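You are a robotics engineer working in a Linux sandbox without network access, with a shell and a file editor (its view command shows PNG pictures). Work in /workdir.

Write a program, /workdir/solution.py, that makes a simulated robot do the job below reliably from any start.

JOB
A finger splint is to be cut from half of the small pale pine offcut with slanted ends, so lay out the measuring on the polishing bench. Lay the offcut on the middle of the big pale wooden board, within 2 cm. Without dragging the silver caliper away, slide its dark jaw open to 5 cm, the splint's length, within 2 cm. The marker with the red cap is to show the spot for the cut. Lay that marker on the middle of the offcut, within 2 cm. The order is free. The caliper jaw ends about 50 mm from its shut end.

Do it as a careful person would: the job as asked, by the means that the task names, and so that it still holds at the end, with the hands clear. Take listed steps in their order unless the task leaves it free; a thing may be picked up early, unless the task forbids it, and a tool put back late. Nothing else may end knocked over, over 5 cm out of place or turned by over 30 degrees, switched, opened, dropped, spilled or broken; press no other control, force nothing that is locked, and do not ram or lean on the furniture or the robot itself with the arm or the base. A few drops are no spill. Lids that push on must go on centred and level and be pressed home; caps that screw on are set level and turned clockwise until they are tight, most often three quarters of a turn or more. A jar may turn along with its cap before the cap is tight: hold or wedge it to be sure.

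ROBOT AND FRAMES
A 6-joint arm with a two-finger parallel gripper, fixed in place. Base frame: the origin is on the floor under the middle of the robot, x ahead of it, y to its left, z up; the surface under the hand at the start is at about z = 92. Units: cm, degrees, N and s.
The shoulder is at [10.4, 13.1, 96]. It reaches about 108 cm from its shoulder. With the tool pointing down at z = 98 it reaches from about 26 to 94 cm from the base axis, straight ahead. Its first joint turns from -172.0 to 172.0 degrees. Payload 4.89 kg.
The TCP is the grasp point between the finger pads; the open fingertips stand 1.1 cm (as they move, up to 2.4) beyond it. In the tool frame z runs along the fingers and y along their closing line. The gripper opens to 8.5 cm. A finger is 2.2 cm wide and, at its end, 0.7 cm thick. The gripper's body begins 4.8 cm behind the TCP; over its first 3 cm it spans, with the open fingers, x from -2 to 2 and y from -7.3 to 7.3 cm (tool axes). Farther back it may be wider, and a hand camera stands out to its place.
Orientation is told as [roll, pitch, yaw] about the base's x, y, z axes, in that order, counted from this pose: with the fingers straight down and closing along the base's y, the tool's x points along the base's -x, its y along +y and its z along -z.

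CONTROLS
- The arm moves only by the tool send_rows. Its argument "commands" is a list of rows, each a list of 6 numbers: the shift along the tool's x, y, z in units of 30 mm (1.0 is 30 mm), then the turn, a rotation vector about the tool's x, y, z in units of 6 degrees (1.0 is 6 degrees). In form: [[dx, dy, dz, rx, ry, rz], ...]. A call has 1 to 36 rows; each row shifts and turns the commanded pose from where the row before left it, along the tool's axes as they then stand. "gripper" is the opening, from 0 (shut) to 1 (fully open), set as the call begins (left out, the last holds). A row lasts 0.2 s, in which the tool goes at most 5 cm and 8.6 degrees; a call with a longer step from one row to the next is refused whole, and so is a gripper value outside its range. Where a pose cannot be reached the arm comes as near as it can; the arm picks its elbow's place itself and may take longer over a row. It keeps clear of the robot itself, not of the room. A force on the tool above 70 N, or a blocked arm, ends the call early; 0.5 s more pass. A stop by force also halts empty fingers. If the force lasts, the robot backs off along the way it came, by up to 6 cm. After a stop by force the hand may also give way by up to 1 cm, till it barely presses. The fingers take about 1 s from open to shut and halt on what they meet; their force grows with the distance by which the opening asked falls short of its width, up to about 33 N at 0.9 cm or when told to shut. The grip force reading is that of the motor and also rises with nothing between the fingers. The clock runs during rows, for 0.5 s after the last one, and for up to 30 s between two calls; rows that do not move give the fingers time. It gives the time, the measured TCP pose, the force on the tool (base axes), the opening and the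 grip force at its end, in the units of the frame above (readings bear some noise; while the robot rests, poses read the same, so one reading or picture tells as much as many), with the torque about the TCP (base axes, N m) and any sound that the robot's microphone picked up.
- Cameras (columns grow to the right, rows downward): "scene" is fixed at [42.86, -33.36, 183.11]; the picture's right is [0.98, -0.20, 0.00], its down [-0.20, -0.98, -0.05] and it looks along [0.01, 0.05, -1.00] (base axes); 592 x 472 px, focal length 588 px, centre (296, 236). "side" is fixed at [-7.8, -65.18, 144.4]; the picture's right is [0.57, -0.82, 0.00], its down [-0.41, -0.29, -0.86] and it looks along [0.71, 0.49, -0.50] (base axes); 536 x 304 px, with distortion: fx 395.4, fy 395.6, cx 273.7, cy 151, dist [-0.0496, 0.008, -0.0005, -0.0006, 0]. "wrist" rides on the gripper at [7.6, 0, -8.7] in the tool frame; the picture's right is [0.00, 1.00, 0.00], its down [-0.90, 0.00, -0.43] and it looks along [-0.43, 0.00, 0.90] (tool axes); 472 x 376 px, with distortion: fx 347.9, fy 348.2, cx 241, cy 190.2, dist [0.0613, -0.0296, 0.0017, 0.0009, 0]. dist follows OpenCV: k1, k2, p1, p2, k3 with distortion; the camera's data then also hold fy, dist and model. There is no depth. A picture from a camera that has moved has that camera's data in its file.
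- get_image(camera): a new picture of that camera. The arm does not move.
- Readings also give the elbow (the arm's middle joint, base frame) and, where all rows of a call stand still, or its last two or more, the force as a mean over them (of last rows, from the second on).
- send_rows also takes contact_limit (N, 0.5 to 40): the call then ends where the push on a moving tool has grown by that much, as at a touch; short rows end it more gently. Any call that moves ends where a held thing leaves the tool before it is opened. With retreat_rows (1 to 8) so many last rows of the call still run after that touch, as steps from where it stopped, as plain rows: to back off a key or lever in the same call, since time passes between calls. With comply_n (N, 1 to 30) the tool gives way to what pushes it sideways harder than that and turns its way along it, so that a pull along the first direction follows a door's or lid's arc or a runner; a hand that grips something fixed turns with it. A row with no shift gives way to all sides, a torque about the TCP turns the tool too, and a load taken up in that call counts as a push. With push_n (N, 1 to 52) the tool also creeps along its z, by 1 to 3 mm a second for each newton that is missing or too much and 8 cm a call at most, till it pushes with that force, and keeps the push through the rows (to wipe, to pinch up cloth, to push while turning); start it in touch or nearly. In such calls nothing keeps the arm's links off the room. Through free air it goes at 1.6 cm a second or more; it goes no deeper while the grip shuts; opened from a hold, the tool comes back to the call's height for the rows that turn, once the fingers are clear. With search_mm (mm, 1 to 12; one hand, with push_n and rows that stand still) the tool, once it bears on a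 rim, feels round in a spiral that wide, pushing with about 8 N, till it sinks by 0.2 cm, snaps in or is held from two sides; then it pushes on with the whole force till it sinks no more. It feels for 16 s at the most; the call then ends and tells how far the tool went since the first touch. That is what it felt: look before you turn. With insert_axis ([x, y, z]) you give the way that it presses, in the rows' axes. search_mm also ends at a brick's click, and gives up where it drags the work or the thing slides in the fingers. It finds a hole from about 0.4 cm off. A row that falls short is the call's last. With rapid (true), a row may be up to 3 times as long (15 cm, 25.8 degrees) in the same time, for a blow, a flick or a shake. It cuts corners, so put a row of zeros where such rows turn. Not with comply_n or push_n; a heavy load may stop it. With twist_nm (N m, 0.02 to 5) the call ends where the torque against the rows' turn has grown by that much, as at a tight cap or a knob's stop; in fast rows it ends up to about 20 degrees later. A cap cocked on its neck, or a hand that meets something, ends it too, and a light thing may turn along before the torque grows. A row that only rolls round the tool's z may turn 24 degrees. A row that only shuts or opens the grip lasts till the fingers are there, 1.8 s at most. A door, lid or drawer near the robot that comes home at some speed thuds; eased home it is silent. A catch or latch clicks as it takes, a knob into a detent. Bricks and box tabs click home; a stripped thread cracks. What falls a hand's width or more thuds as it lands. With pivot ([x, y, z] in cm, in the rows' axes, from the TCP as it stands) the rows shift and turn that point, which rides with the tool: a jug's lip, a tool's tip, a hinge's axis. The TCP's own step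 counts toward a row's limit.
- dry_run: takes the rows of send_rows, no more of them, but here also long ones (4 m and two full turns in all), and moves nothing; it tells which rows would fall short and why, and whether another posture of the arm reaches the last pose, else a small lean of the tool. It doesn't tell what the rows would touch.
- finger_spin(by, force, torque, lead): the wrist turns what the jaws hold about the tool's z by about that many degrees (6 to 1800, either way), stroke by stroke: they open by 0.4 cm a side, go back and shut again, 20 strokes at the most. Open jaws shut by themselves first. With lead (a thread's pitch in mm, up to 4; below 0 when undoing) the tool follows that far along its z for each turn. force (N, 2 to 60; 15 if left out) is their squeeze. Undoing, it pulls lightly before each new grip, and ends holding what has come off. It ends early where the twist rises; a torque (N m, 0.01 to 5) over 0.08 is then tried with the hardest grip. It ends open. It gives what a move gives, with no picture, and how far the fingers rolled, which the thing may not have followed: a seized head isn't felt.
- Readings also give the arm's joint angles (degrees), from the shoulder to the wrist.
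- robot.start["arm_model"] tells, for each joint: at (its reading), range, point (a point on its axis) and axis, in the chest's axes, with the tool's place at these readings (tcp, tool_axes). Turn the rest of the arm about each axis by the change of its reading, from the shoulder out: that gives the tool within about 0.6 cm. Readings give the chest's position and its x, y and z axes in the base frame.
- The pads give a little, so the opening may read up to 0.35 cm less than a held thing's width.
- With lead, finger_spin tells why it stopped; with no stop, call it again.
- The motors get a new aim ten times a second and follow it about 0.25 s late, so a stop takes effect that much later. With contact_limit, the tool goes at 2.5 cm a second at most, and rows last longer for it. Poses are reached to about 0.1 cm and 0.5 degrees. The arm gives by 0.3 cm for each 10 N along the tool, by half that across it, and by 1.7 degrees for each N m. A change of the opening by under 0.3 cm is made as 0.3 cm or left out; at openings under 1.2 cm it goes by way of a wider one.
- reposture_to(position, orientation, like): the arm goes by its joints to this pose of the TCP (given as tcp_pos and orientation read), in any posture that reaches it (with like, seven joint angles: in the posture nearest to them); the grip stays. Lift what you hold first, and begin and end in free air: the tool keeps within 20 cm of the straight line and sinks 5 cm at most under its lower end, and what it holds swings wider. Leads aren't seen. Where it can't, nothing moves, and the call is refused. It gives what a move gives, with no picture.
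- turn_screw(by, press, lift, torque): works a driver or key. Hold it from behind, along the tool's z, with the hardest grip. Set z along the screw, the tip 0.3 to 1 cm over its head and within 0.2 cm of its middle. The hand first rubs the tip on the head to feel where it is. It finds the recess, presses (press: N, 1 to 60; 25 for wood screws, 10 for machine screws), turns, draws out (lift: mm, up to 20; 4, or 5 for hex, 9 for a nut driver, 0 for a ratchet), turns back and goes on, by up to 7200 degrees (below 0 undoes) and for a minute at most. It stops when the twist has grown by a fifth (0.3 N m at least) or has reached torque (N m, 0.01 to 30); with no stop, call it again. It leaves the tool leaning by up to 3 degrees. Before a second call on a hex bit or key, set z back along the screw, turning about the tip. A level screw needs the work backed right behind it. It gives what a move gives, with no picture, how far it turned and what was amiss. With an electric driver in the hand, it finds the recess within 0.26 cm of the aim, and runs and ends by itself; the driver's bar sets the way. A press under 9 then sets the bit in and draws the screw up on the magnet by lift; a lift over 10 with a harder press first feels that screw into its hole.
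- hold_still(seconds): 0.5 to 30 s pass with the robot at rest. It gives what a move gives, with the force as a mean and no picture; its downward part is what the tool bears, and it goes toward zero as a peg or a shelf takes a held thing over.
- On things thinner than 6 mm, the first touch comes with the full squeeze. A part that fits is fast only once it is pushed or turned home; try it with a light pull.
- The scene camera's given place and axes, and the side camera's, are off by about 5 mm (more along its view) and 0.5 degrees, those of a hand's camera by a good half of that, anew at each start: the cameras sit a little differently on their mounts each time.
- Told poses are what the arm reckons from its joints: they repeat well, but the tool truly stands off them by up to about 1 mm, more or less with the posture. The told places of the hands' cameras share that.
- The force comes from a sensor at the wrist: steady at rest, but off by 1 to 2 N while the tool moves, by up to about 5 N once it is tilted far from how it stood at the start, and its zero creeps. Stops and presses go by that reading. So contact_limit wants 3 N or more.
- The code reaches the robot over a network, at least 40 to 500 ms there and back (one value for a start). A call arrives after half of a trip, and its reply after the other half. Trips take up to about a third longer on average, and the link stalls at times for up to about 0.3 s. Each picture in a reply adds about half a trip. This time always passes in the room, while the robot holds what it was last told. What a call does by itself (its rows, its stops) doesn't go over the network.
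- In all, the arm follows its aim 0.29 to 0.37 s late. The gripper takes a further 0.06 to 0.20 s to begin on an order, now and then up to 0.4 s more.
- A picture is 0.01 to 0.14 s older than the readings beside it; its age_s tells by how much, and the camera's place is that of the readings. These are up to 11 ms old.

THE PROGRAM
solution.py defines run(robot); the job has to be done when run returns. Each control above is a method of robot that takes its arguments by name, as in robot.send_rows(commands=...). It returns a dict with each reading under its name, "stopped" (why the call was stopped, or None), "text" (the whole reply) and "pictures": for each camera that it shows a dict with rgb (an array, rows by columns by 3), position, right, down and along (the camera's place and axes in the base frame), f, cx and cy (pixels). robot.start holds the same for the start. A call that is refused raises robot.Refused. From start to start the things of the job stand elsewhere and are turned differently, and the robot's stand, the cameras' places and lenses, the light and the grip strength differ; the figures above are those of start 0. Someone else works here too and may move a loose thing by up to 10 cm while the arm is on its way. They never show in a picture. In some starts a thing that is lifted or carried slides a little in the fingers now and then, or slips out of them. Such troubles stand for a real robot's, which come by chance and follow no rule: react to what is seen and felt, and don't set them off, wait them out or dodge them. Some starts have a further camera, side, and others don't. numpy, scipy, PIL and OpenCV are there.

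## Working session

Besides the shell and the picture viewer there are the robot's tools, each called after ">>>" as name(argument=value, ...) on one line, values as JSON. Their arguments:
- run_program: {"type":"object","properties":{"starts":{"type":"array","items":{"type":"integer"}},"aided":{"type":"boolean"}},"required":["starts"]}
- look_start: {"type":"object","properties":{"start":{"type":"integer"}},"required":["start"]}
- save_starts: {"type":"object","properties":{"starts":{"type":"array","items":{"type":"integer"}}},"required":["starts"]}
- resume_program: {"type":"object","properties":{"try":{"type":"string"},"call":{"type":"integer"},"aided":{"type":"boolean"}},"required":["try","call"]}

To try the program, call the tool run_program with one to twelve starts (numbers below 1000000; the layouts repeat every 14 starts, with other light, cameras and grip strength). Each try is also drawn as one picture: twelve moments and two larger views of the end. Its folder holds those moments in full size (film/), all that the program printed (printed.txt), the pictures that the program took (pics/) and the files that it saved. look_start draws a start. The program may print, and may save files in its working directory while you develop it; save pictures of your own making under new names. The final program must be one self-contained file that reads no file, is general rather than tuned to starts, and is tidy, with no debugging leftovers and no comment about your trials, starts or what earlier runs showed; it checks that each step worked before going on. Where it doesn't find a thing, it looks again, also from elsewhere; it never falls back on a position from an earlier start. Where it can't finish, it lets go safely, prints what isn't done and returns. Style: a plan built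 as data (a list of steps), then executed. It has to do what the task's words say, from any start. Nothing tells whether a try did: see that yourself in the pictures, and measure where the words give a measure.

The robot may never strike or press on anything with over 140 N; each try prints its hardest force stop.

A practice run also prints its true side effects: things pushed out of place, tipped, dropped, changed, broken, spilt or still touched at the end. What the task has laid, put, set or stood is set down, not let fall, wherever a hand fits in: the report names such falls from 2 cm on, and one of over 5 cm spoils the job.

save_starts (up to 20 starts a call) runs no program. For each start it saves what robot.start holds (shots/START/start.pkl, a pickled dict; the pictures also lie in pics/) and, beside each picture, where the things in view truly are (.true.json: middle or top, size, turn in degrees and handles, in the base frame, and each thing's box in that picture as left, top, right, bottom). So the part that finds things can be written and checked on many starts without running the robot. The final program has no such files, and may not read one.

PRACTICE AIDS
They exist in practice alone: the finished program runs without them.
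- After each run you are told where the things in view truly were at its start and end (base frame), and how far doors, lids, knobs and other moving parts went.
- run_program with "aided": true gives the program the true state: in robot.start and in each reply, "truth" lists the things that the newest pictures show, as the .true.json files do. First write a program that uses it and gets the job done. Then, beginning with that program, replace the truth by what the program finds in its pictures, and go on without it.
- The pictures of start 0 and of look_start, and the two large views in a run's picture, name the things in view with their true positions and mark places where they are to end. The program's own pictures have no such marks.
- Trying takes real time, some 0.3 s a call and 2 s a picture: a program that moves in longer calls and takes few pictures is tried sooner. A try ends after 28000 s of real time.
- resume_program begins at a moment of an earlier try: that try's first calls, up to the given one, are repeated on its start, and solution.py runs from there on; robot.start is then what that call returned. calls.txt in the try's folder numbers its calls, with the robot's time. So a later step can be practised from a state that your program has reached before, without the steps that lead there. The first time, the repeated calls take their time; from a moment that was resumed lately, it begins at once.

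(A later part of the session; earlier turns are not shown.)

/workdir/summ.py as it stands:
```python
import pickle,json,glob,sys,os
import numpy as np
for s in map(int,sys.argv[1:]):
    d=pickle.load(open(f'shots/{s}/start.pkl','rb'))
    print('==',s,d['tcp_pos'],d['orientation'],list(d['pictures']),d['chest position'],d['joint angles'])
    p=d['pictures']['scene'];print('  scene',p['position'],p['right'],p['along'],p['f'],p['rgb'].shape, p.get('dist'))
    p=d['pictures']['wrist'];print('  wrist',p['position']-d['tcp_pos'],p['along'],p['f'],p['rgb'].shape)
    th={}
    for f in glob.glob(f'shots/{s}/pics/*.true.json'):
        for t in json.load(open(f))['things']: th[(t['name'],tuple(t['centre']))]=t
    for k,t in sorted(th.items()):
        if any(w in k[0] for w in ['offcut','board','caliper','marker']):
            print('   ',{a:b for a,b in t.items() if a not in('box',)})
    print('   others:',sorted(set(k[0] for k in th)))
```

```bash
cd /workdir; python3 summ.py $(seq 14 27) 1000 1001 1002 1003 50007 777777 | grep -E "==|scene|board|offcut|slide cal" | grep -v others | cut -c1-170
```

```text
== 14 [19.6, -43.27, 120.92] [-0.1, 0.0, -0.1] ['scene', 'wrist', 'side'] [-0.01, 0.01, 95.99] [-89.7, -7.2, 0.0, 86.9, 79.9, 90.0, -89.7]
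  scene [ 41.55 -11.9  182.51] [-0.992   0.1265  0.    ] [-0.0309 -0.242  -0.9698] 574.1 (472, 592, 3) None
    {'name': 'bare maple board', 'centre': [55.0, -32.0, 92.9], 'size': [20.0, 10.0, 1.8], 'yaw': 180.0, 'tilt': 0, 'foot_top_z': [92.0, 93.8]}
    {'name': 'slide caliper', 'centre': [51.0, -53.7, 92.2], 'size': [22.0, 5.0, 0.4], 'yaw': 180.0, 'tilt': 0, 'foot_top_z': [92.0, 92.4]}
    {'name': 'split pine offcut', 'centre': [49.0, -20.8, 92.9], 'size': [10.0, 3.6, 1.9], 'yaw': -90.0, 'tilt': 0, 'foot_top_z': [92.0, 93.9]}
== 15 [12.25, -54.72, 115.97] [-0.1, 0.0, -0.1] ['scene', 'wrist', 'side'] [-0.01, -0.0, 95.99] [-97.6, 5.7, 0.0, 81.6, 87.4, 89.9, -97.5]
  scene [ 30.93 -48.41 185.75] [ 0.7225 -0.6914  0.    ] [ 0.1759  0.1838 -0.9671] 609.7 (472, 592, 3) None
    {'name': 'bare maple board', 'centre': [55.0, -37.0, 92.9], 'size': [20.0, 10.0, 1.8], 'yaw': 180.0, 'tilt': 0, 'foot_top_z': [92.0, 93.8]}
    {'name': 'split pine offcut', 'centre': [49.0, -25.8, 92.9], 'size': [10.0, 3.6, 1.9], 'yaw': -90.0, 'tilt': 0, 'foot_top_z': [92.0, 93.9]}
== 16 [47.69, -12.35, 121.49] [-0.1, -0.2, 0.0] ['scene', 'wrist', 'side'] [-0.0, 0.01, 95.99] [-34.4, -9.7, 0.0, 88.3, 78.8, 90.0, -34.4]
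  scene [ 60.36 -53.22 178.77] [0.8299 0.5579 0.    ] [-0.2142  0.3187 -0.9233] 495.3 (472, 592, 3) None
    {'name': 'bare maple board', 'centre': [55.0, -32.0, 92.9], 'size': [20.0, 10.0, 1.8], 'yaw': 180.0, 'tilt': 0, 'foot_top_z': [92.0, 93.8]}
    {'name': 'split pine offcut', 'centre': [49.0, -20.8, 92.9], 'size': [10.0, 3.6, 1.9], 'yaw': -90.0, 'tilt': 0, 'foot_top_z': [92.0, 93.9]}
== 17 [49.24, -26.79, 121.01] [0.0, 0.1, 0.0] ['scene', 'wrist', 'side'] [-0.01, -0.0, 96.0] [-47.0, 0.7, 0.0, 79.5, 80.1, 90.1, -47.0]
  scene [ 37.59 -42.71 183.59] [ 0.2881 -0.9576  0.    ] [ 0.0615  0.0185 -0.9979] 648.4 (472, 592, 3) None
    {'name': 'bare maple board', 'centre': [50.0, -37.0, 92.9], 'size': [20.0, 10.0, 1.8], 'yaw': 180.0, 'tilt': 0, 'foot_top_z': [92.0, 93.8]}
    {'name': 'split pine offcut', 'centre': [44.0, -25.8, 92.9], 'size': [10.0, 3.6, 1.9], 'yaw': -90.0, 'tilt': 0, 'foot_top_z': [92.0, 93.9]}
== 18 [42.25, -36.81, 119.21] [-0.1, -0.1, -0.1] ['scene', 'wrist', 'side'] [-0.02, -0.0, 96.01] [-60.4, 1.3, 0.0, 81.5, 82.9, 90.0, -60.4]
  scene [ 68.02 -19.06 179.94] [-0.5112  0.8595  0.    ] [-0.2679 -0.1593 -0.9502] 559.0 (472, 592, 3) None
    {'name': 'bare maple board', 'centre': [55.0, -37.0, 92.9], 'size': [20.0, 10.0, 1.8], 'yaw': 180.0, 'tilt': 0, 'foot_top_z': [92.0, 93.8]}
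    {'name': 'slide caliper', 'centre': [51.0, -58.7, 92.2], 'size': [22.0, 5.0, 0.4], 'yaw': 180.0, 'tilt': 0, 'foot_top_z': [92.0, 92.4]}
    {'name': 'split pine offcut', 'centre': [49.0, -25.8, 92.9], 'size': [10.0, 3.6, 1.9], 'yaw': -90.0, 'tilt': 0, 'foot_top_z': [92.0, 93.9]}
== 19 [21.78, -45.44, 120.2] [0.0, 0.0, 0.0] ['scene', 'wrist', 'side'] [0.01, 0.01, 95.99] [-87.0, -3.4, 0.0, 84.6, 81.2, 90.0, -87.0]
  scene [ 71.71 -24.22 179.72] [-0.0941  0.9956  0.    ] [-0.3826 -0.0362 -0.9232] 571.6 (472, 592, 3) None
    {'name': 'bare maple board', 'centre': [55.0, -27.0, 92.9], 'size': [20.0, 10.0, 1.8], 'yaw': 180.0, 'tilt': 0, 'foot_top_z': [92.0, 93.8]}
    {'name': 'slide caliper', 'centre': [51.0, -48.7, 92.2], 'size': [22.0, 5.0, 0.4], 'yaw': 180.0, 'tilt': 0, 'foot_top_z': [92.0, 92.4]}
    {'name': 'split pine offcut', 'centre': [49.0, -15.8, 92.9], 'size': [10.0, 3.6, 1.9], 'yaw': -90.0, 'tilt': 0, 'foot_top_z': [92.0, 93.9]}
== 20 [54.3, 8.26, 121.2] [0.0, 0.1, 0.1] ['scene', 'wrist', 'side'] [0.0, -0.01, 96.01] [-6.1, -1.9, 0.0, 81.8, 79.8, 90.0, -6.3]
  scene [ 53.27 -33.   187.23] [0.2329 0.9725 0.    ] [-0.1397  0.0335 -0.9896] 648.4 (472, 592, 3) None
    {'name': 'bare maple board', 'centre': [55.0, -32.0, 92.9], 'size': [20.0, 10.0, 1.8], 'yaw': 180.0, 'tilt': 0, 'foot_top_z': [92.0, 93.8]}
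    {'name': 'split pine offcut', 'centre': [49.0, -20.8, 92.9], 'size': [10.0, 3.6, 1.9], 'yaw': -90.0, 'tilt': 0, 'foot_top_z': [92.0, 93.9]}
== 21 [43.26, -39.15, 116.19] [0.0, 0.0, 0.0] ['scene', 'wrist', 'side'] [-0.0, 0.0, 96.03] [-60.7, 4.3, 0.0, 82.7, 87.1, 90.0, -60.7]
  scene [ 60.24 -54.82 178.22] [0.9372 0.3487 0.    ] [-0.1365  0.3669 -0.9202] 501.1 (472, 592, 3) None
    {'name': 'bare maple board', 'centre': [55.0, -32.0, 92.9], 'size': [20.0, 10.0, 1.8], 'yaw': 180.0, 'tilt': 0, 'foot_top_z': [92.0, 93.8]}
    {'name': 'slide caliper', 'centre': [51.0, -53.7, 92.2], 'size': [22.0, 5.0, 0.4], 'yaw': 180.0, 'tilt': 0, 'foot_top_z': [92.0, 92.4]}
    {'name': 'split pine offcut', 'centre': [49.0, -20.8, 92.9], 'size': [10.0, 3.6, 1.9], 'yaw': -90.0, 'tilt': 0, 'foot_top_z': [92.0, 93.9]}
== 22 [57.21, -19.76, 115.79] [-0.2, 0.2, -0.2] ['scene', 'wrist', 'side'] [-0.01, -0.0, 96.0] [-35.1, 5.6, 0.0, 81.9, 87.4, 90.3, -34.9]
  scene [ 63.98 -24.05 181.76] [-0.4431  0.8965  0.    ] [-0.2361 -0.1167 -0.9647] 562.7 (472, 592, 3) None
    {'name': 'bare maple board', 'centre': [55.0, -37.0, 92.9], 'size': [20.0, 10.0, 1.8], 'yaw': 180.0, 'tilt': 0, 'foot_top_z': [92.0, 93.8]}
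    {'name': 'split pine offcut', 'centre': [49.0, -25.8, 92.9], 'size': [10.0, 3.6, 1.9], 'yaw': -90.0, 'tilt': 0, 'foot_top_z': [92.0, 93.9]}
== 23 [16.94, -49.89, 117.58] [-0.1, 0.0, -0.1] ['scene', 'wrist', 'side'] [-0.01, 0.01, 96.0] [-92.8, 0.3, 0.0, 85.0, 85.3, 90.0, -92.7]
  scene [ 49.77 -34.3  187.02] [-0.0186  0.9998  0.    ] [-0.19   -0.0035 -0.9818] 510.6 (472, 592, 3) None
    {'name': 'bare maple board', 'centre': [55.0, -27.0, 92.9], 'size': [20.0, 10.0, 1.8], 'yaw': 180.0, 'tilt': 0, 'foot_top_z': [92.0, 93.8]}
    {'name': 'slide caliper', 'centre': [51.0, -48.7, 92.2], 'size': [22.0, 5.0, 0.4], 'yaw': 180.0, 'tilt': 0, 'foot_top_z': [92.0, 92.4]}
    {'name': 'split pine offcut', 'centre': [49.0, -15.8, 92.9], 'size': [10.0, 3.6, 1.9], 'yaw': -90.0, 'tilt': 0, 'foot_top_z': [92.0, 93.9]}
== 24 [13.3, -45.14, 113.44] [0.0, 0.0, 0.0] ['scene', 'wrist', 'side'] [0.02, 0.01, 96.0] [-97.9, -7.4, 0.0, 98.1, 90.7, 90.0, -97.9]
  scene [ 53.12 -28.01 185.06] [-0.528   0.8492  0.    ] [-0.1903 -0.1183 -0.9746] 566.3 (472, 592, 3) None
    {'name': 'bare maple board', 'centre': [55.0, -37.0, 92.9], 'size': [20.0, 10.0, 1.8], 'yaw': 180.0, 'tilt': 0, 'foot_top_z': [92.0, 93.8]}
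    {'name': 'split pine offcut', 'centre': [49.0, -25.8, 92.9], 'size': [10.0, 3.6, 1.9], 'yaw': -90.0, 'tilt': 0, 'foot_top_z': [92.0, 93.9]}
== 25 [8.34, -42.45, 112.27] [0.1, 0.0, 0.1] ['scene', 'wrist', 'side'] [0.01, 0.0, 96.01] [-105.2, -11.9, 0.0, 103.5, 91.5, 90.0, -105.3]
  scene [ 46.42 -23.15 184.92] [-0.257   0.9664  0.    ] [-0.1802 -0.0479 -0.9825] 545.7 (472, 592, 3) None
    {'name': 'bare maple board', 'centre': [50.0, -27.0, 92.9], 'size': [20.0, 10.0, 1.8], 'yaw': 180.0, 'tilt': 0, 'foot_top_z': [92.0, 93.8]}
    {'name': 'slide caliper', 'centre': [46.0, -48.7, 92.2], 'size': [22.0, 5.0, 0.4], 'yaw': 180.0, 'tilt': 0, 'foot_top_z': [92.0, 92.4]}
    {'name': 'split pine offcut', 'centre': [44.0, -15.8, 92.9], 'size': [10.0, 3.6, 1.9], 'yaw': -90.0, 'tilt': 0, 'foot_top_z': [92.0, 93.9]}
== 26 [48.51, -28.09, 120.69] [0.0, 0.0, -0.1] ['scene', 'wrist', 'side'] [0.0, -0.01, 96.02] [-48.7, 0.6, 0.0, 80.0, 80.6, 90.0, -48.7]
  scene [ 69.04  -7.31 178.21] [-0.5545  0.8322  0.    ] [-0.291  -0.1939 -0.9369] 569.5 (472, 592, 3) None
    {'name': 'bare maple board', 'centre': [55.0, -27.0, 92.9], 'size': [20.0, 10.0, 1.8], 'yaw': 180.0, 'tilt': 0, 'foot_top_z': [92.0, 93.8]}
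    {'name': 'slide caliper', 'centre': [51.0, -48.7, 92.2], 'size': [22.0, 5.0, 0.4], 'yaw': 180.0, 'tilt': 0, 'foot_top_z': [92.0, 92.4]}
    {'name': 'split pine offcut', 'centre': [49.0, -15.8, 92.9], 'size': [10.0, 3.6, 1.9], 'yaw': -90.0, 'tilt': 0, 'foot_top_z': [92.0, 93.9]}
== 27 [22.78, -44.78, 114.85] [0.0, 0.0, 0.0] ['scene', 'wrist', 'side'] [-0.01, -0.03, 95.99] [-85.7, -4.4, 0.0, 93.4, 89.0, 90.0, -85.7]
  scene [ 67.47 -14.9  178.52] [-0.5187  0.855   0.    ] [-0.3325 -0.2017 -0.9213] 563.7 (472, 592, 3) None
    {'name': 'bare maple board', 'centre': [55.0, -32.0, 92.9], 'size': [20.0, 10.0, 1.8], 'yaw': 180.0, 'tilt': 0, 'foot_top_z': [92.0, 93.8]}
    {'name': 'slide caliper', 'centre': [51.0, -53.7, 92.2], 'size': [22.0, 5.0, 0.4], 'yaw': 180.0, 'tilt': 0, 'foot_top_z': [92.0, 92.4]}
    {'name': 'split pine offcut', 'centre': [49.0, -20.8, 92.9], 'size': [10.0, 3.6, 1.9], 'yaw': -90.0, 'tilt': 0, 'foot_top_z': [92.0, 93.9]}
== 1000 [12.17, -45.86, 121.36] [0.0, -0.1, 0.0] ['scene', 'wrist', 'side'] [-0.0, 0.01, 96.0] [-99.2, -5.7, 0.0, 85.0, 79.3, 89.9, -99.2]
  scene [ 38.22 -15.23 185.65] [-0.9647  0.2632  0.    ] [-0.0536 -0.1966 -0.979 ] 576.6 (472, 592, 3) None
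    {'name': 'bare maple board', 'centre': [55.0, -32.0, 92.9], 'size': [20.0, 10.0, 1.8], 'yaw': 180.0, 'tilt': 0, 'foot_top_z': [92.0, 93.8]}
    {'name': 'split pine offcut', 'centre': [49.0, -20.8, 92.9], 'size': [10.0, 3.6, 1.9], 'yaw': -90.0, 'tilt': 0, 'foot_top_z': [92.0, 93.9]}
== 1001 [13.33, -50.85, 116.98] [0.0, 0.0, -0.1] ['scene', 'wrist', 'side'] [0.01, -0.0, 95.99] [-96.9, 0.7, 0.0, 85.5, 86.1, 90.0, -96.8]
  scene [ 69.1  -40.71 180.99] [0.196  0.9806 0.    ] [-0.3632  0.0726 -0.9289] 594.5 (472, 592, 3) None
    {'name': 'bare maple board', 'centre': [55.0, -32.0, 92.9], 'size': [20.0, 10.0, 1.8], 'yaw': 180.0, 'tilt': 0, 'foot_top_z': [92.0, 93.8]}
    {'name': 'split pine offcut', 'centre': [49.0, -20.8, 92.9], 'size': [10.0, 3.6, 1.9], 'yaw': -90.0, 'tilt': 0, 'foot_top_z': [92.0, 93.9]}
== 1002 [13.59, -54.41, 116.26] [0.0, 0.0, 0.0] ['scene', 'wrist', 'side'] [-0.02, 0.03, 96.01] [-96.2, 5.6, 0.0, 81.3, 86.9, 90.0, -96.1]
  scene [ 16.4  -41.11 183.18] [ 0.2906 -0.9569  0.    ] [ 0.3731  0.1133 -0.9208] 612.1 (472, 592, 3) None
    {'name': 'bare maple board', 'centre': [55.0, -37.0, 92.9], 'size': [20.0, 10.0, 1.8], 'yaw': 180.0, 'tilt': 0, 'foot_top_z': [92.0, 93.8]}
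    {'name': 'split pine offcut', 'centre': [49.0, -25.8, 92.9], 'size': [10.0, 3.6, 1.9], 'yaw': -90.0, 'tilt': 0, 'foot_top_z': [92.0, 93.9]}
== 1003 [52.44, -17.78, 116.1] [0.0, -0.1, 0.0] ['scene', 'wrist', 'side'] [-0.01, -0.0, 96.0] [-36.5, -1.7, 0.0, 89.1, 87.4, 90.0, -36.5]
  scene [ 43.81 -38.23 217.98] [0.999  0.0456 0.    ] [-0.0058  0.126  -0.992 ] 648.4 (472, 592, 3) None
    {'name': 'bare maple board', 'centre': [55.0, -27.0, 92.9], 'size': [20.0, 10.0, 1.8], 'yaw': 180.0, 'tilt': 0, 'foot_top_z': [92.0, 93.8]}
    {'name': 'split pine offcut', 'centre': [49.0, -15.8, 92.9], 'size': [10.0, 3.6, 1.9], 'yaw': -90.0, 'tilt': 0, 'foot_top_z': [92.0, 93.9]}
== 50007 [22.61, -41.7, 119.09] [0.0, 0.0, 0.0] ['scene', 'wrist', 'side'] [0.02, 0.01, 96.0] [-85.6, -8.1, 0.0, 90.5, 82.4, 90.0, -85.6]
  scene [ 44.67 -21.41 183.33] [-0.9671  0.2545  0.    ] [-0.0324 -0.123  -0.9919] 624.5 (472, 592, 3) None
    {'name': 'bare maple board', 'centre': [55.0, -32.0, 92.9], 'size': [20.0, 10.0, 1.8], 'yaw': 180.0, 'tilt': 0, 'foot_top_z': [92.0, 93.8]}
    {'name': 'slide caliper', 'centre': [51.0, -53.7, 92.2], 'size': [22.0, 5.0, 0.4], 'yaw': 180.0, 'tilt': 0, 'foot_top_z': [92.0, 92.4]}
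    {'name': 'split pine offcut', 'centre': [49.0, -20.8, 92.9], 'size': [10.0, 3.6, 1.9], 'yaw': -90.0, 'tilt': 0, 'foot_top_z': [92.0, 93.9]}
== 777777 [30.01, -46.86, 117.1] [0.1, 0.0, 0.0] ['scene', 'wrist', 'side'] [0.01, 0.02, 96.0] [-77.6, 2.5, 0.0, 83.3, 85.7, 90.0, -77.6]
  scene [ 55.46  -2.14 178.65] [-0.8834  0.4686  0.    ] [-0.1959 -0.3694 -0.9084] 648.4 (472, 592, 3) None
    {'name': 'bare maple board', 'centre': [55.0, -32.0, 92.9], 'size': [20.0, 10.0, 1.8], 'yaw': 180.0, 'tilt': 0, 'foot_top_z': [92.0, 93.8]}
    {'name': 'slide caliper', 'centre': [51.0, -53.7, 92.2], 'size': [22.0, 5.0, 0.4], 'yaw': 180.0, 'tilt': 0, 'foot_top_z': [92.0, 92.4]}
    {'name': 'split pine offcut', 'centre': [49.0, -20.8, 92.9], 'size': [10.0, 3.6, 1.9], 'yaw': -90.0, 'tilt': 0, 'foot_top_z': [92.0, 93.9]}
```

```bash
cd /workdir; mkdir -p dev; cat > dev/lib.py <<'E'
import numpy as np, pickle
from scipy.spatial.transform import Rotation as Rot
DOWN=np.diag([-1.,1.,-1.])
def rot_of(o): return Rot.from_euler('xyz',o,degrees=True).as_matrix()@DOWN
def tip(w): return 1.1+np.sqrt(5.715**2-(3.76-(8.5-w)/2)**2)-4.39
class Arm:
    def __init__(s,robot):
        s.r=robot; s.last=robot.start; s.n=0
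    @property
    def p(s): return np.array(s.last['tcp_pos'],float)
    @property
    def R(s): return rot_of(s.last['orientation'])
    def log(s,tag):
        l=s.last; print(tag,'t',l['time_s'],l['tcp_pos'],l['orientation'],'F',l['ft_force'],'M',l['moment'],'w',l['width'],l['grasp_force'],'stop',l['stopped'],list(l.get('pictures',{})))
    def rows(s,p,o,step=3.5,turn=7.):
        p=np.array(p,float); R0=s.R; R1=rot_of(o); rv=Rot.from_matrix(R0.T@R1).as_rotvec()
        n=int(max(1,np.ceil(np.linalg.norm(p-s.p)/step),np.ceil(np.degrees(np.linalg.norm(rv))/turn)))
        out=[]
        for i in range(n):
            Ri=R0@Rot.from_rotvec(rv*i/n).as_matrix()
            out.append(list(Ri.T@(p-s.p)/n/3)+list(np.degrees(rv)/n/6))
        return [[float(x) for x in r] for r in out]
    def go(s,p,o,step=3.5,w=None,tag='go',**kw):
        if w is not None: kw['gripper']=w/8.5
        s.last=s.r.send_rows(commands=s.rows(p,o,step),**kw); s.log(tag); return s.last
    def grip(s,w,n=1):
        s.last=s.r.send_rows(commands=[[0.]*6]*n,gripper=w/8.5); s.log('grip'); return s.last
    def pic(s,cam,tag):
        r=s.r.get_image(camera=cam); s.n+=1
        pickle.dump(dict(r,state={k:v for k,v in s.last.items() if k!='pictures'}),open(f'v{s.n:02d}_{tag}_{cam}.pkl','wb')); return r
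E
cat > dev/e1.py <<'E'
def run(robot):
    a=Arm(robot)
    T={}
    for t in robot.start['truth'] if isinstance(robot.start['truth'],list) else robot.start['truth']['things']:
        if t['name']=='marker' and t['centre'][0]>60: continue
        T[t['name']]=t
    off=np.array(T['split pine offcut']['centre']);brd=np.array(T['bare maple board']['centre']);mk=np.array(T['marker']['centre']);jaw=np.array(T['caliper jaw']['centre'])
    r=a.go([jaw[0]-3,jaw[1],112],[0,0,0]); print(r['text']); print(r.keys())
    r=a.pic('wrist','cal'); print(r.keys(), r['text'])
    a.go([jaw[0],jaw[1],102],[0,0,0]); a.pic('wrist','cal')
    a.go([jaw[0]-.5,jaw[1],98],[0,0,0],w=4.6); a.pic('wrist','cal')
    a.go([jaw[0]-.5,jaw[1],94.9],[0,0,0],step=1,contact_limit=5)
    a.grip(0); a.pic('wrist','calgrip')
    for i in range(5):
        a.go(a.p+[-1,0,0],[0,0,0],step=.25)
        r=a.pic('scene','slide'); print([ (t['name'],t['centre'],t.get('now')) for t in r['truth'] if 'calip' in t['name']])
    a.grip(4.6)
    a.go(a.p+[0,0,12],[0,0,0],w=None); a.grip(8.5); a.pic('wrist','calopen')
    a.go([mk[0],mk[1],106],[0,0,0]); a.pic('wrist','mk')
    a.go([brd[0],brd[1],110],[0,0,0]); a.pic('wrist','brd')
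    a.go([off[0],off[1],106],[0,0,0]); a.pic('wrist','off')
    a.go([off[0],off[1],104],[0,0,-90]); a.pic('wrist','off')
    a.go([off[0],off[1],99],[0,0,-90],w=5.5); a.pic('wrist','off')
    a.go([off[0],off[1],94.8],[0,0,-90],step=1,contact_limit=5)
    a.grip(0); a.pic('wrist','offgrip')
    a.go(a.p+[0,0,3],[0,0,-90],step=1); a.pic('wrist','offlift')
    a.go([brd[0],brd[1],a.p[2]],[0,0,-90],step=2); a.pic('wrist','offover')
    a.go([brd[0],brd[1],96.2],[0,0,-90],step=.2,contact_limit=4)
    a.grip(5); a.go([brd[0],brd[1],106],[0,0,-90]); a.grip(8.5); a.pic('wrist','placed')
    a.go([brd[0],brd[1],106],[0,0,0]); a.pic('wrist','placed')
    a.go([mk[0],mk[1],100],[0,0,-3],w=3.5); a.pic('wrist','mk'); a.pic('scene','placed')
    a.go([mk[0],mk[1],94.6],[0,0,-3],step=1,contact_limit=5)
    a.grip(0); a.pic('wrist','mkgrip')
    a.go(a.p+[0,0,4.6],[0,0,-3],step=1); a.pic('wrist','mklift')
    a.go([brd[0],brd[1],a.p[2]],[0,0,0],step=2); a.pic('wrist','mkover')
    a.go([brd[0],brd[1],97.8],[0,0,0],step=.2,contact_limit=3)
    a.grip(3); a.pic('wrist','mkrel'); a.go([brd[0],brd[1],106],[0,0,0]); a.grip(8.5); a.pic('wrist','done')
    a.last=robot.hold_still(seconds=10); a.pic('wrist','done')
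    a.go([35,-15,115],[0,0,0]); a.pic('scene','done')
E
cat dev/lib.py dev/e1.py > solution.py
```

```text
(no output)
```

>>> run_program(starts=[0], aided=true)

```text
start 0: the program ran to its end; ended at 116 s after 67 calls; force stops 0; side effects: none; picture: runs/003_start0/film.png
truly, at the start (base frame, cm): split pine offcut middle [49.0, -20.8, 92.9], turned -90.0 degrees; bare maple board middle [55.0, -32.0, 92.9], turned 180.0 degrees; caliper jaw middle [57.7, -52.1, 93.0], slid to -0.0 (shut 0.0, open 13.0); marker middle [49.2, -44.7, 92.8], turned 177.0 degrees; rotary tool cord middle [60.2, 14.5, 118.5]; sanding drum middle [61.0, -1.2, 92.7], turned -94.0 degrees; pin punch middle [63.0, -3.9, 92.4], turned -153.0 degrees; hex nut middle [65.4, -8.5, 92.4], turned 106.0 degrees; wood block middle [51.0, -6.0, 92.6], turned 180.0 degrees; grinding point middle [67.9, 0.3, 92.4], turned 144.0 degrees; felt bob middle [48.8, -12.7, 93.1], turned 75.0 degrees; rotary tool switch middle [57.1, 14.0, 97.6], slid to 0.0 (shut 0.0, open 1.4); hand file middle [65.5, -12.7, 93.0], turned -168.0 degrees; polishing compound bar middle [67.0, -20.0, 95.9], turned 175.0 degrees; sanding drum middle [46.8, 1.0, 92.7], turned 148.0 degrees; marker middle [70.1, -15.4, 92.8], turned -167.0 degrees
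truly, at the end (base frame, cm): split pine offcut middle [55.1, -31.9, 94.7], turned -90.0 degrees; bare maple board middle [55.0, -32.0, 92.9], turned -180.0 degrees; caliper jaw middle [53.1, -52.3, 93.0], slid to 4.57 (shut 0.0, open 13.0); marker middle [55.0, -32.0, 96.4], turned 180.0 degrees; felt bob middle [48.8, -12.7, 93.1], turned 75.0 degrees; wood block middle [51.0, -6.0, 92.6], turned 180.0 degrees; sanding drum middle [46.8, 1.0, 92.7], turned 148.0 degrees; sanding drum middle [61.0, -1.2, 92.7], turned -94.0 degrees; polishing cloth middle [35.6, -3.8, 79.4], its own corners [[42.5, -3.1, 69.7], [30.5, -2.2, 68.7], [29.2, -4.9, 73.9], [40.9, -3.6, 73.1]], 14% lying open; polishing compound bar middle [67.0, -20.0, 95.9], turned 175.0 degrees; pin punch middle [63.0, -3.9, 92.4], turned -153.0 degrees; hex nut middle [65.4, -8.5, 92.4], turned 106.0 degrees; polishing compound bar middle [67.0, -20.0, 93.3], turned -175.0 degrees; rotary tool cord middle [60.2, 14.5, 118.5]; rotary tool switch middle [57.1, 14.0, 97.6], slid to 0.0 (shut 0.0, open 1.4); rotary tool middle [56.2, 14.0, 94.6], turned -180.0 degrees
truly, parts that move: caliper jaw slides from 0 (shut) to 130 (open) mm: -0 at the start, -0 to 45.7 on the way, 45.7 at the end; rotary tool switch slides from 0 (shut) to 14 (open) mm: 0 at the start, 0 to 0 on the way, 0 at the end
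e []
go t 53.2 [49.02, -20.84, 94.74] [-0.1, 0.0, -89.7] F [-0.3, 0.5, 0.7] M [-0.07, -0.06, 0.01] w 5.54 0.1 stop None []
grip t 55.2 [49.03, -20.75, 94.76] [0.1, -0.1, -89.7] F [-0.1, -0.1, 0.9] M [-0.05, -0.01, 0.0] w 3.51 32.4 stop None []
go t 57.8 [49.07, -20.78, 97.74] [0.1, 0.0, -90.0] F [0.2, 0.2, 0.1] M [-0.01, 0.0, 0.0] w 3.51 32.8 stop None []
go t 61.0 [54.98, -32.05, 97.74] [0.1, 0.0, -90.2] F [-0.3, -0.3, 0.0] M [0.03, -0.05, 0.0] w 3.51 32.8 stop None []
go t 64.5 [55.01, -31.98, 96.56] [0.1, -0.1, -90.2] F [-0.1, 0.5, 1.3] M [-0.06, -0.06, 0.03] w 3.51 32.5 stop stopped in row 8: the force on the tool changed by as much as was asked; the commanded pose now lies on the row's line, as far along as the tool got []
grip t 66.0 [55.0, -31.99, 96.57] [0.1, -0.1, -90.2] F [-0.5, 0.1, 0.5] M [-0.01, -0.09, 0.02] w 4.95 0.1 stop None []
go t 67.8 [55.01, -31.96, 105.97] [-0.1, 0.3, -89.7] F [-0.1, 0.0, 0.6] M [0.0, -0.02, 0.01] w 4.99 0.0 stop None []
grip t 69.6 [55.02, -31.97, 105.96] [-0.1, 0.3, -89.7] F [-0.1, 0.2, 0.6] M [-0.03, -0.03, 0.02] w 8.5 0.1 stop None []
go t 74.0 [55.01, -31.95, 105.98] [-0.1, 0.0, 0.1] F [-0.2, 0.4, -0.1] M [-0.05, -0.05, 0.0] w 8.5 0.2 stop None []
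go t 76.9 [49.16, -44.74, 99.95] [0.0, 0.1, -3.2] F [-0.1, -0.2, 0.3] M [0.02, -0.03, 0.0] w 3.51 0.0 stop None []
go t 81.7 [49.2, -44.63, 94.65] [-0.1, 0.1, -2.7] F [0.1, 0.1, 0.5] M [-0.02, 0.0, 0.01] w 3.51 0.0 stop None []
grip t 83.6 [49.2, -44.64, 94.66] [-0.1, 0.1, -2.8] F [0.2, 0.2, 0.6] M [-0.04, 0.0, 0.01] w 1.21 32.5 stop None []
go t 86.5 [49.25, -44.68, 99.23] [0.3, 0.0, -3.3] F [-0.2, -0.4, -0.1] M [0.07, -0.06, 0.0] w 1.21 32.6 stop None []
go t 89.7 [54.96, -31.99, 99.2] [-0.3, -0.4, 0.0] F [-0.2, -0.6, 0.1] M [0.1, -0.06, 0.0] w 1.21 32.0 stop None []
go t 93.0 [54.96, -32.0, 98.31] [-0.2, 0.1, 0.0] F [-0.2, -0.3, 1.5] M [0.01, -0.09, 0.0] w 1.21 32.6 stop stopped in row 8: the force on the tool changed by as much as was asked; the commanded pose now lies on the row's line, as far along as the tool got []
grip t 94.7 [54.96, -31.99, 98.31] [-0.2, 0.1, 0.0] F [0.0, -0.2, 0.4] M [0.03, -0.04, 0.01] w 3.0 0.1 stop None []
go t 97.1 [54.96, -31.98, 106.0] [0.3, 0.0, 0.0] F [0.5, 0.1, 0.5] M [0.0, 0.07, 0.0] w 3.0 0.2 stop None []
grip t 99.3 [54.98, -31.98, 105.99] [0.3, 0.0, 0.0] F [0.7, 0.1, 0.1] M [-0.02, 0.09, 0.01] w 8.5 0.1 stop None []
go t 114.6 [34.99, -15.14, 115.0] [0.1, 0.0, 0.0] F [-0.2, -0.2, 0.3] M [0.04, -0.04, 0.01] w 8.5 0.0 stop None []
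```

View /workdir/runs/003_start0/film.png

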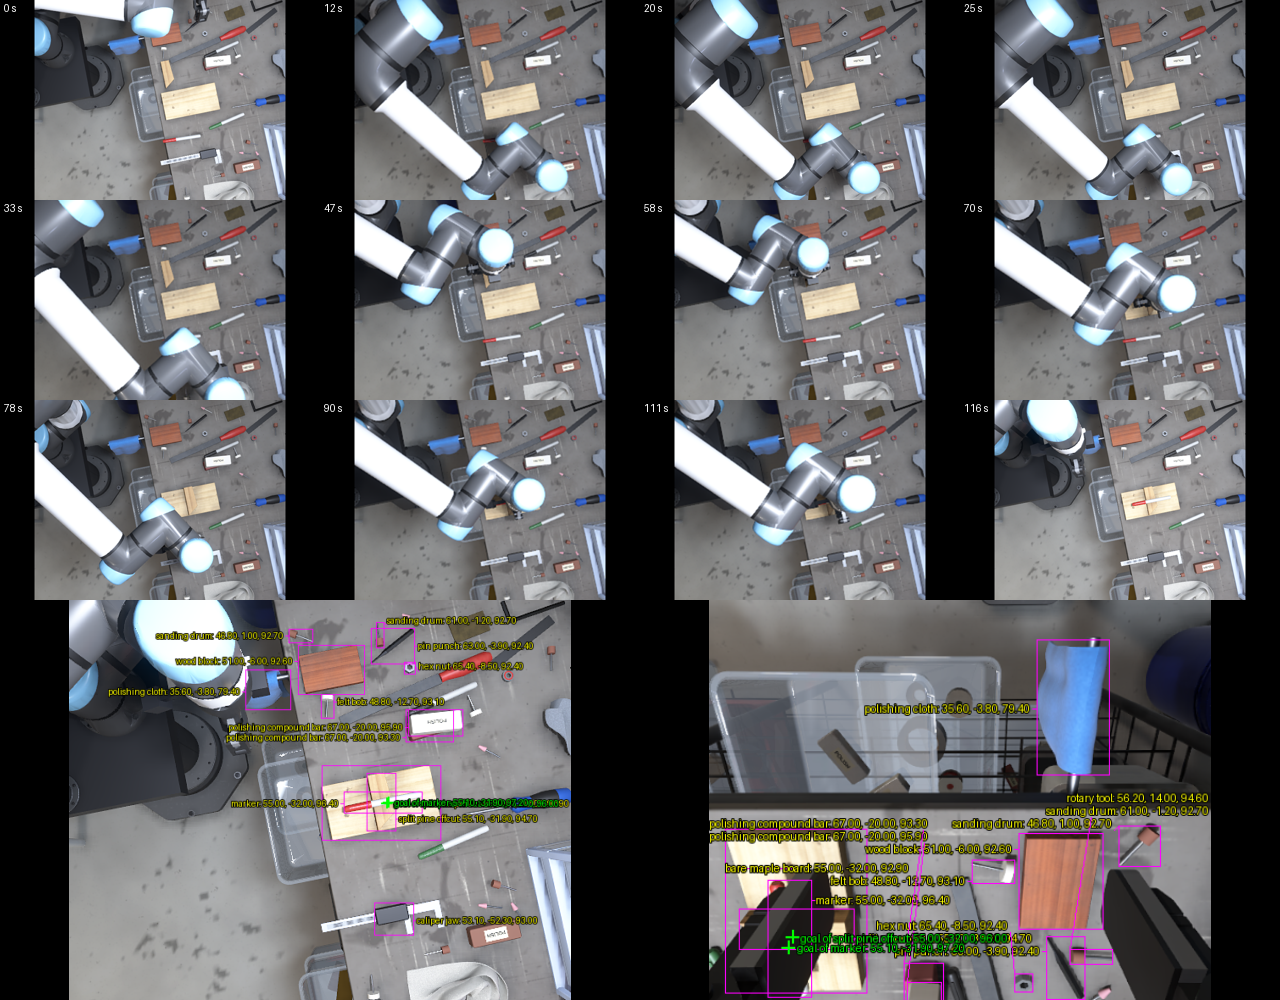

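```bash
cd /workdir; ls runs/003_start0 runs/003_start0/pics | head -100; head -c 5500 runs/003_start0/printed.txt | cut -c1-400; head -20 runs/003_start0/calls.txt | cut -c1-200
```

```text
runs/003_start0:
calls.txt
film
film.png
pics
printed.txt
solution.py
v01_cal_wrist.pkl
v02_cal_wrist.pkl
v03_cal_wrist.pkl
v04_calgrip_wrist.pkl
v05_slide_scene.pkl
v06_slide_scene.pkl
v07_slide_scene.pkl
v08_slide_scene.pkl
v09_slide_scene.pkl
v10_calopen_wrist.pkl
v11_mk_wrist.pkl
v12_brd_wrist.pkl
v13_off_wrist.pkl
v14_off_wrist.pkl
v15_off_wrist.pkl
v16_offgrip_wrist.pkl
v17_offlift_wrist.pkl
v18_offover_wrist.pkl
v19_placed_wrist.pkl
v20_placed_wrist.pkl
v21_mk_wrist.pkl
v22_placed_scene.pkl
v23_mkgrip_wrist.pkl
v24_mklift_wrist.pkl
v25_mkover_wrist.pkl
v26_mkrel_wrist.pkl
v27_done_wrist.pkl
v28_done_wrist.pkl
v29_done_scene.pkl

runs/003_start0/pics:
000_scene.json
000_scene.png
000_side.json
000_side.png
000_wrist.json
000_wrist.png
002_wrist.json
002_wrist.png
005_wrist.json
005_wrist.png
007_wrist.json
007_wrist.png
011_wrist.json
011_wrist.png
013_scene.json
013_scene.png
015_scene.json
015_scene.png
017_scene.json
017_scene.png
019_scene.json
019_scene.png
021_scene.json
021_scene.png
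026_wrist.json
026_wrist.png
028_wrist.json
028_wrist.png
031_wrist.json
031_wrist.png
033_wrist.json
033_wrist.png
036_wrist.json
036_wrist.png
038_wrist.json
038_wrist.png
042_wrist.json
042_wrist.png
044_wrist.json
044_wrist.png
047_wrist.json
047_wrist.png
054_wrist.json
054_wrist.png
056_wrist.json
056_wrist.png
059_wrist.json
059_wrist.png
060_scene.json
060_scene.png
064_wrist.json
064_wrist.png
066_wrist.json
066_wrist.png
069_wrist.json
069_wrist.png
072_wrist.json
072_wrist.png
076_wrist.json
076_wrist.png
079_wrist.json
079_wrist.png
go t 3.8 [54.65, -52.08, 112.05] [0.1, 0.0, 0.0] F [-0.2, -0.4, 0.4] M [0.04, -0.05, 0.01] w 8.5 0.0 stop None []
time_s: 3.8
tcp_pos: [54.65, -52.08, 112.05]
orientation: [0.1, 0.0, 0.0]
ft_force: [-0.2, -0.4, 0.4]
moment: [0.04, -0.05, 0.01]
width: 8.5
grasp_force: 0.0
joint angles: [-57.8, 29.5, 0.0, 55.7, 85.1, 89.9, -57.8]
elbow: [17.69, -17.42, 133.0]
joints allow a turn about the tool's z of: [230.0, -110.0]
chest position: [-0.0, -0.01, 95.98]
chest axes: [[1.0, -0.0001, 0.0], [0.0001, 1.0, 0.0001], [0.0, -0.0001, 1.0]]
dict_keys(['stopped', 'text', 'time_s', 'tcp_pos', 'orientation', 'ft_force', 'moment', 'width', 'grasp_force', 'joint angles', 'elbow', "joints allow a turn about the tool's z of", 'chest position', 'chest axes', 'truth', 'pictures'])
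dict_keys(['stopped', 'text', 'taken', 'truth', 'pictures']) taken
go t 6.4 [57.68, -52.14, 102.06] [0.0, 0.0, 0.0] F [-0.1, -0.2, 0.4] M [0.04, -0.04, 0.0] w 8.5 0.0 stop None []
go t 8.7 [57.18, -52.08, 97.99] [0.0, 0.0, 0.0] F [-0.3, -0.3, 0.6] M [0.04, -0.06, 0.0] w 4.64 0.1 stop None []
go t 11.8 [57.21, -52.12, 94.88] [0.0, 0.0, 0.0] F [0.0, 0.0, 0.6] M [0.01, -0.02, 0.01] w 4.64 0.0 stop None []
grip t 13.7 [57.22, -52.09, 95.13] [0.0, -0.1, -0.1] F [-0.2, 1.4, 5.0] M [0.05, -0.02, -0.07] w 3.0 33.0 stop None []
go t 16.4 [56.33, -52.13, 95.14] [0.0, -0.2, -0.1] F [1.0, 1.6, 6.6] M [0.01, -0.07, -0.03] w 3.0 32.6 stop None []
[('caliper jaw', [56.9, -52.3, 93.0], 0.79), ('slide caliper', [51.0, -53.9, 92.2], None)]
go t 19.1 [55.32, -52.13, 95.18] [-0.1, -0.2, -0.1] F [0.8, 1.1, 6.8] M [-0.03, -0.1, -0.05] w 3.0 32.6 stop None []
[('caliper jaw', [55.9, -52.3, 93.0], 1.75), ('slide caliper', [51.0, -53.9, 92.2], None)]
go t 21.8 [54.35, -52.15, 95.18] [0.0, 0.2, 0.3] F [1.0, 1.3, 7.5] M [0.07, -0.08, -0.1] w 3.0 32.7 stop None []
[('caliper jaw', [55.0, -52.3, 93.0], 2.68), ('slide caliper', [51.0, -53.9, 92.2], None)]
go t 24.6 [53.3, -52.18, 95.21] [-0.1, 0.1, 0.0] F [1.1, 0.4, 5.4] M [-0.05, -0.03, 0.08] w 3.0 32.7 stop None []
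[('caliper jaw', [54.1, -52.3, 93.0], 3.6), ('slide caliper', [51.0, -54.0, 92.2], None)]
go t 27.2 [52.32, -52.17, 95.19] [-0.1, 0.1, 0.0] F [1.4, 0.4, 7.3] M [0.03, -0.03, 0.09] w 3.0 32.3 stop None []
[('caliper jaw', [53.1, -52.3, 93.0], 4.56), ('slide caliper', [51.0, -54.0, 92.2], None)]
grip t 30.8 [52.33, -52.15, 95.3] [-0.1, 0.2, -0.1] F [0.2, -0.4, 0.3] M [0.06, 0.02, -0.01] w 4.6 0.1 stop None []
go t 32.8 [52.26, -52.18, 106.9] [0.2, 0.0, -0.1] F [-0.1, -0.1, 0.2] M [0.04, -0.03, 0.0] w 4.6 0.2 stop None []
grip t 34.8 [52.26, -52.19, 106.89] [0.2, 0.0, -0.1] F [0.0, -0.3, 0.0] M [0.05, -0.01, 0.0] w 8.5 0.0 stop None []
go t 37.3 [49.19, -44.72, 106.0] [0.1, -0.1, -0.1] F [-0.1, -0.2, 0.0] M [0.04, -0.04, 0.0] w 8.5 0.0 stop None []
go t 40.1 [54.92, -31.95, 109.96] [-0.3, 0.1, 0.4] F [-0.3, -0.4, 0.6] M [0.07, -0.07, 0.01] w 8.5 0.1 stop None []
go t 42.8 [49.01, -20.77, 106.0] [0.2, -0.2, -0.1] F [0.2, 0.3, 0.7] M [-0.03, 0.0, 0.0] w 8.5 0.1 stop None []
go t 47.3 [49.02, -20.79, 104.09] [-0.1, 0.0, -90.2] F [0.1, -0.1, 0.7] M [0.02, -0.03, 0.03] w 8.5 0.1 stop None []
go t 49.6 [48.96, -20.81, 99.03] [-0.2, 0.0, -90.2] F [0.3, -0.3, 0.4] M [0.06, 0.0, 0.0] w 5.54 0.1 stop None []
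go t 53.2 [49.02, -20.84, 94.74] [-0.1, 0.0, -89.7] F [-0.3, 0.5, 0.7] M [-0.07, -0.06, 0.01] w 5.54 0.1 stop None []
grip t 55.2 [49.03, -20.75, 94.76] [0.1, -0.1, -89.7] F [-0.1, -0.1, 0.9] M [-0.05, -0.01, 0.0] w 3.51 32.4 stop None []
go t 57.8 [49.07, -20.78, 97.74] [0.1, 0.0, -90.0] F [0.2, 0.2, 0.1] M [-0.01, 0.0, 0.0] w 3.51 32.8 stop None []
go t 61.0 [54.98, -32.05, 97.74] [0.1, 0.0, -90.2] F [-0.3, -0.3, 0.0] M [0.03, -0.05, 0.0] w 3.51 32.8 stop None []
go t 64.5 [55.01, -31.98, 96.56] [0.1, -0.1, -90.2] F [-0.1, 0.5, 1.3] M [-0.06, -0.06, 0.03] w 3.51 32.5 stop stopped in row 8: the force on the tool changed by as much as was asked; the commanded pose now lies on the row's line, as far along as the tool got []
grip t 66.0 [55.0, -31.99, 96.57] [0.1, -0.1, -90.2] F [-0.5, 0.1, 0.5] M [-0.01, -0.09, 0.02] w 4.95 0.1 stop None []
go t 67.8 [55.01, -31.96, 105.97] [-0.1, 0.3, -89.7] F [-0.1, 0.0, 0.6] M [0.0, -0.02, 0.01] w 4.99 0.0 stop None []
grip t 69.6 [55.02, -31.97, 105.96] [-0.1, 0.3, -89.7] F [-0.1, 0.2, 0.6] M [-0.03, -0.03, 0.02] w 8.5 0.1 stop None []
go t 74.0 [55.01, -31.95, 105.98] [-0.1, 0.0, 0.1] F [-0.2, 0.4, -0.1] M [-0.05, -0.05, 0.0] w 8.5 0.2 stop None []
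go t 76.9 [49.16, -44.74, 99.95] [0.0, 0.1, -3.2] F [-0.1, -0.2, 0.3] M [0.02, -0.03, 0.0] w 3.51 0.0 stop None []
go t 81.7 [49.2, -44.63, 94.65] [-0.1, 0.1, -2.7] F [0.1, 0.1, 0.5] M [-0.02, 0.0, 0.01] w 3.51 0.0 stop None []
grip t 83.6 [49.2, -44.64, 94.66] [-0.1, 0.1, -2.8] F [0.2, 0.2, 0.6] M [-0.04, 0.0, 0.01] w 1.21 32.5 stop None []
go t 86.5 [49.25, -44.68, 99.23] [0.3, 0.0, -3.3] F [-0.2, -0.4, -0.1] M [0.07, -0.06, 0.0] w 1.21 32.6 stop None []
go t 89.7 [54.96, -31.99, 99.2] [-0.3, -0.4, 0.0] F [-0.2, -0.6, 0.1] M [0.1, -0.06, 0.0] w 1.21 32.0 stop None []
go t 93.0 [54.96, -32.0, 98.31] [-0.2, 0.1, 0.0] F [-0.2, -0.3, 1.5] M [0.01, -0.09, 0.0] w 1.21 32.6 stop stopped in row 8: the force on the tool changed by as much as was asked; the commanded pose now lies on the row's line, as far along as the tool got []
grip t 94.7 [54.96, -31.99, 98.31] [-0.2, 0.1, 0.0] F [0.0, -0.2, 0.4] M [0.03, -0.04, 0.01] w 3.0 0.1 stop None []
go t 97.1 [54.96, -31.98, 106.0] [0.3, 0.0, 0.0] F [0.5, 0.1, 0.5] M [0.0, 0.07, 0.0] w 3.0 0.2 stop 
1 3.8 s send_rows
2 4.3 s get_image
3 6.4 s send_rows
4 6.9 s get_image
5 8.7 s send_rows
6 9.1 s get_image
7 11.8 s send_rows
8 13.7 s send_rows
9 14.2 s get_image
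10 16.4 s send_rows
11 16.9 s get_image
12 19.1 s send_rows
13 19.6 s get_image
14 21.8 s send_rows
15 22.3 s get_image
16 24.6 s send_rows
17 25.0 s get_image
18 27.2 s send_rows
19 27.7 s get_image
20 30.8 s send_rows
```

```bash
cd /workdir; cat > dev/mont.py <<'E'
import sys,cv2,pickle,numpy as np,os
def load(f):
    if f.endswith('.pkl'):
        d=pickle.load(open(f,'rb')); p=list(d['pictures'].values())[0]; return p['rgb'][...,::-1].copy()
    return cv2.imread(f)
out,cols,sc=sys.argv[1],int(sys.argv[2]),float(sys.argv[3])
ims=[]
for f in sys.argv[4:]:
    im=cv2.resize(load(f),None,fx=sc,fy=sc,interpolation=cv2.INTER_CUBIC if sc>1 else cv2.INTER_AREA); cv2.putText(im,'/'.join(f.split('/')[-3:])[-40:],(4,14),0,.45,(0,255,255),1); ims.append(im)
H=max(i.shape[0] for i in ims);W=max(i.shape[1] for i in ims)
rows=(len(ims)+cols-1)//cols
c=np.zeros((rows*H,cols*W,3),np.uint8)
for k,i in enumerate(ims): c[k//cols*H:k//cols*H+i.shape[0],k%cols*W:k%cols*W+i.shape[1]]=i
cv2.imwrite(out,c)
E
cd runs/003_start0; python3 ../../dev/mont.py /tmp/a.png 4 1 $(ls v*wrist.pkl | head -12); python3 ../../dev/mont.py /tmp/b.png 4 1 $(ls v*wrist.pkl | tail -n +13) v29*
```

```text
(no output)
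```

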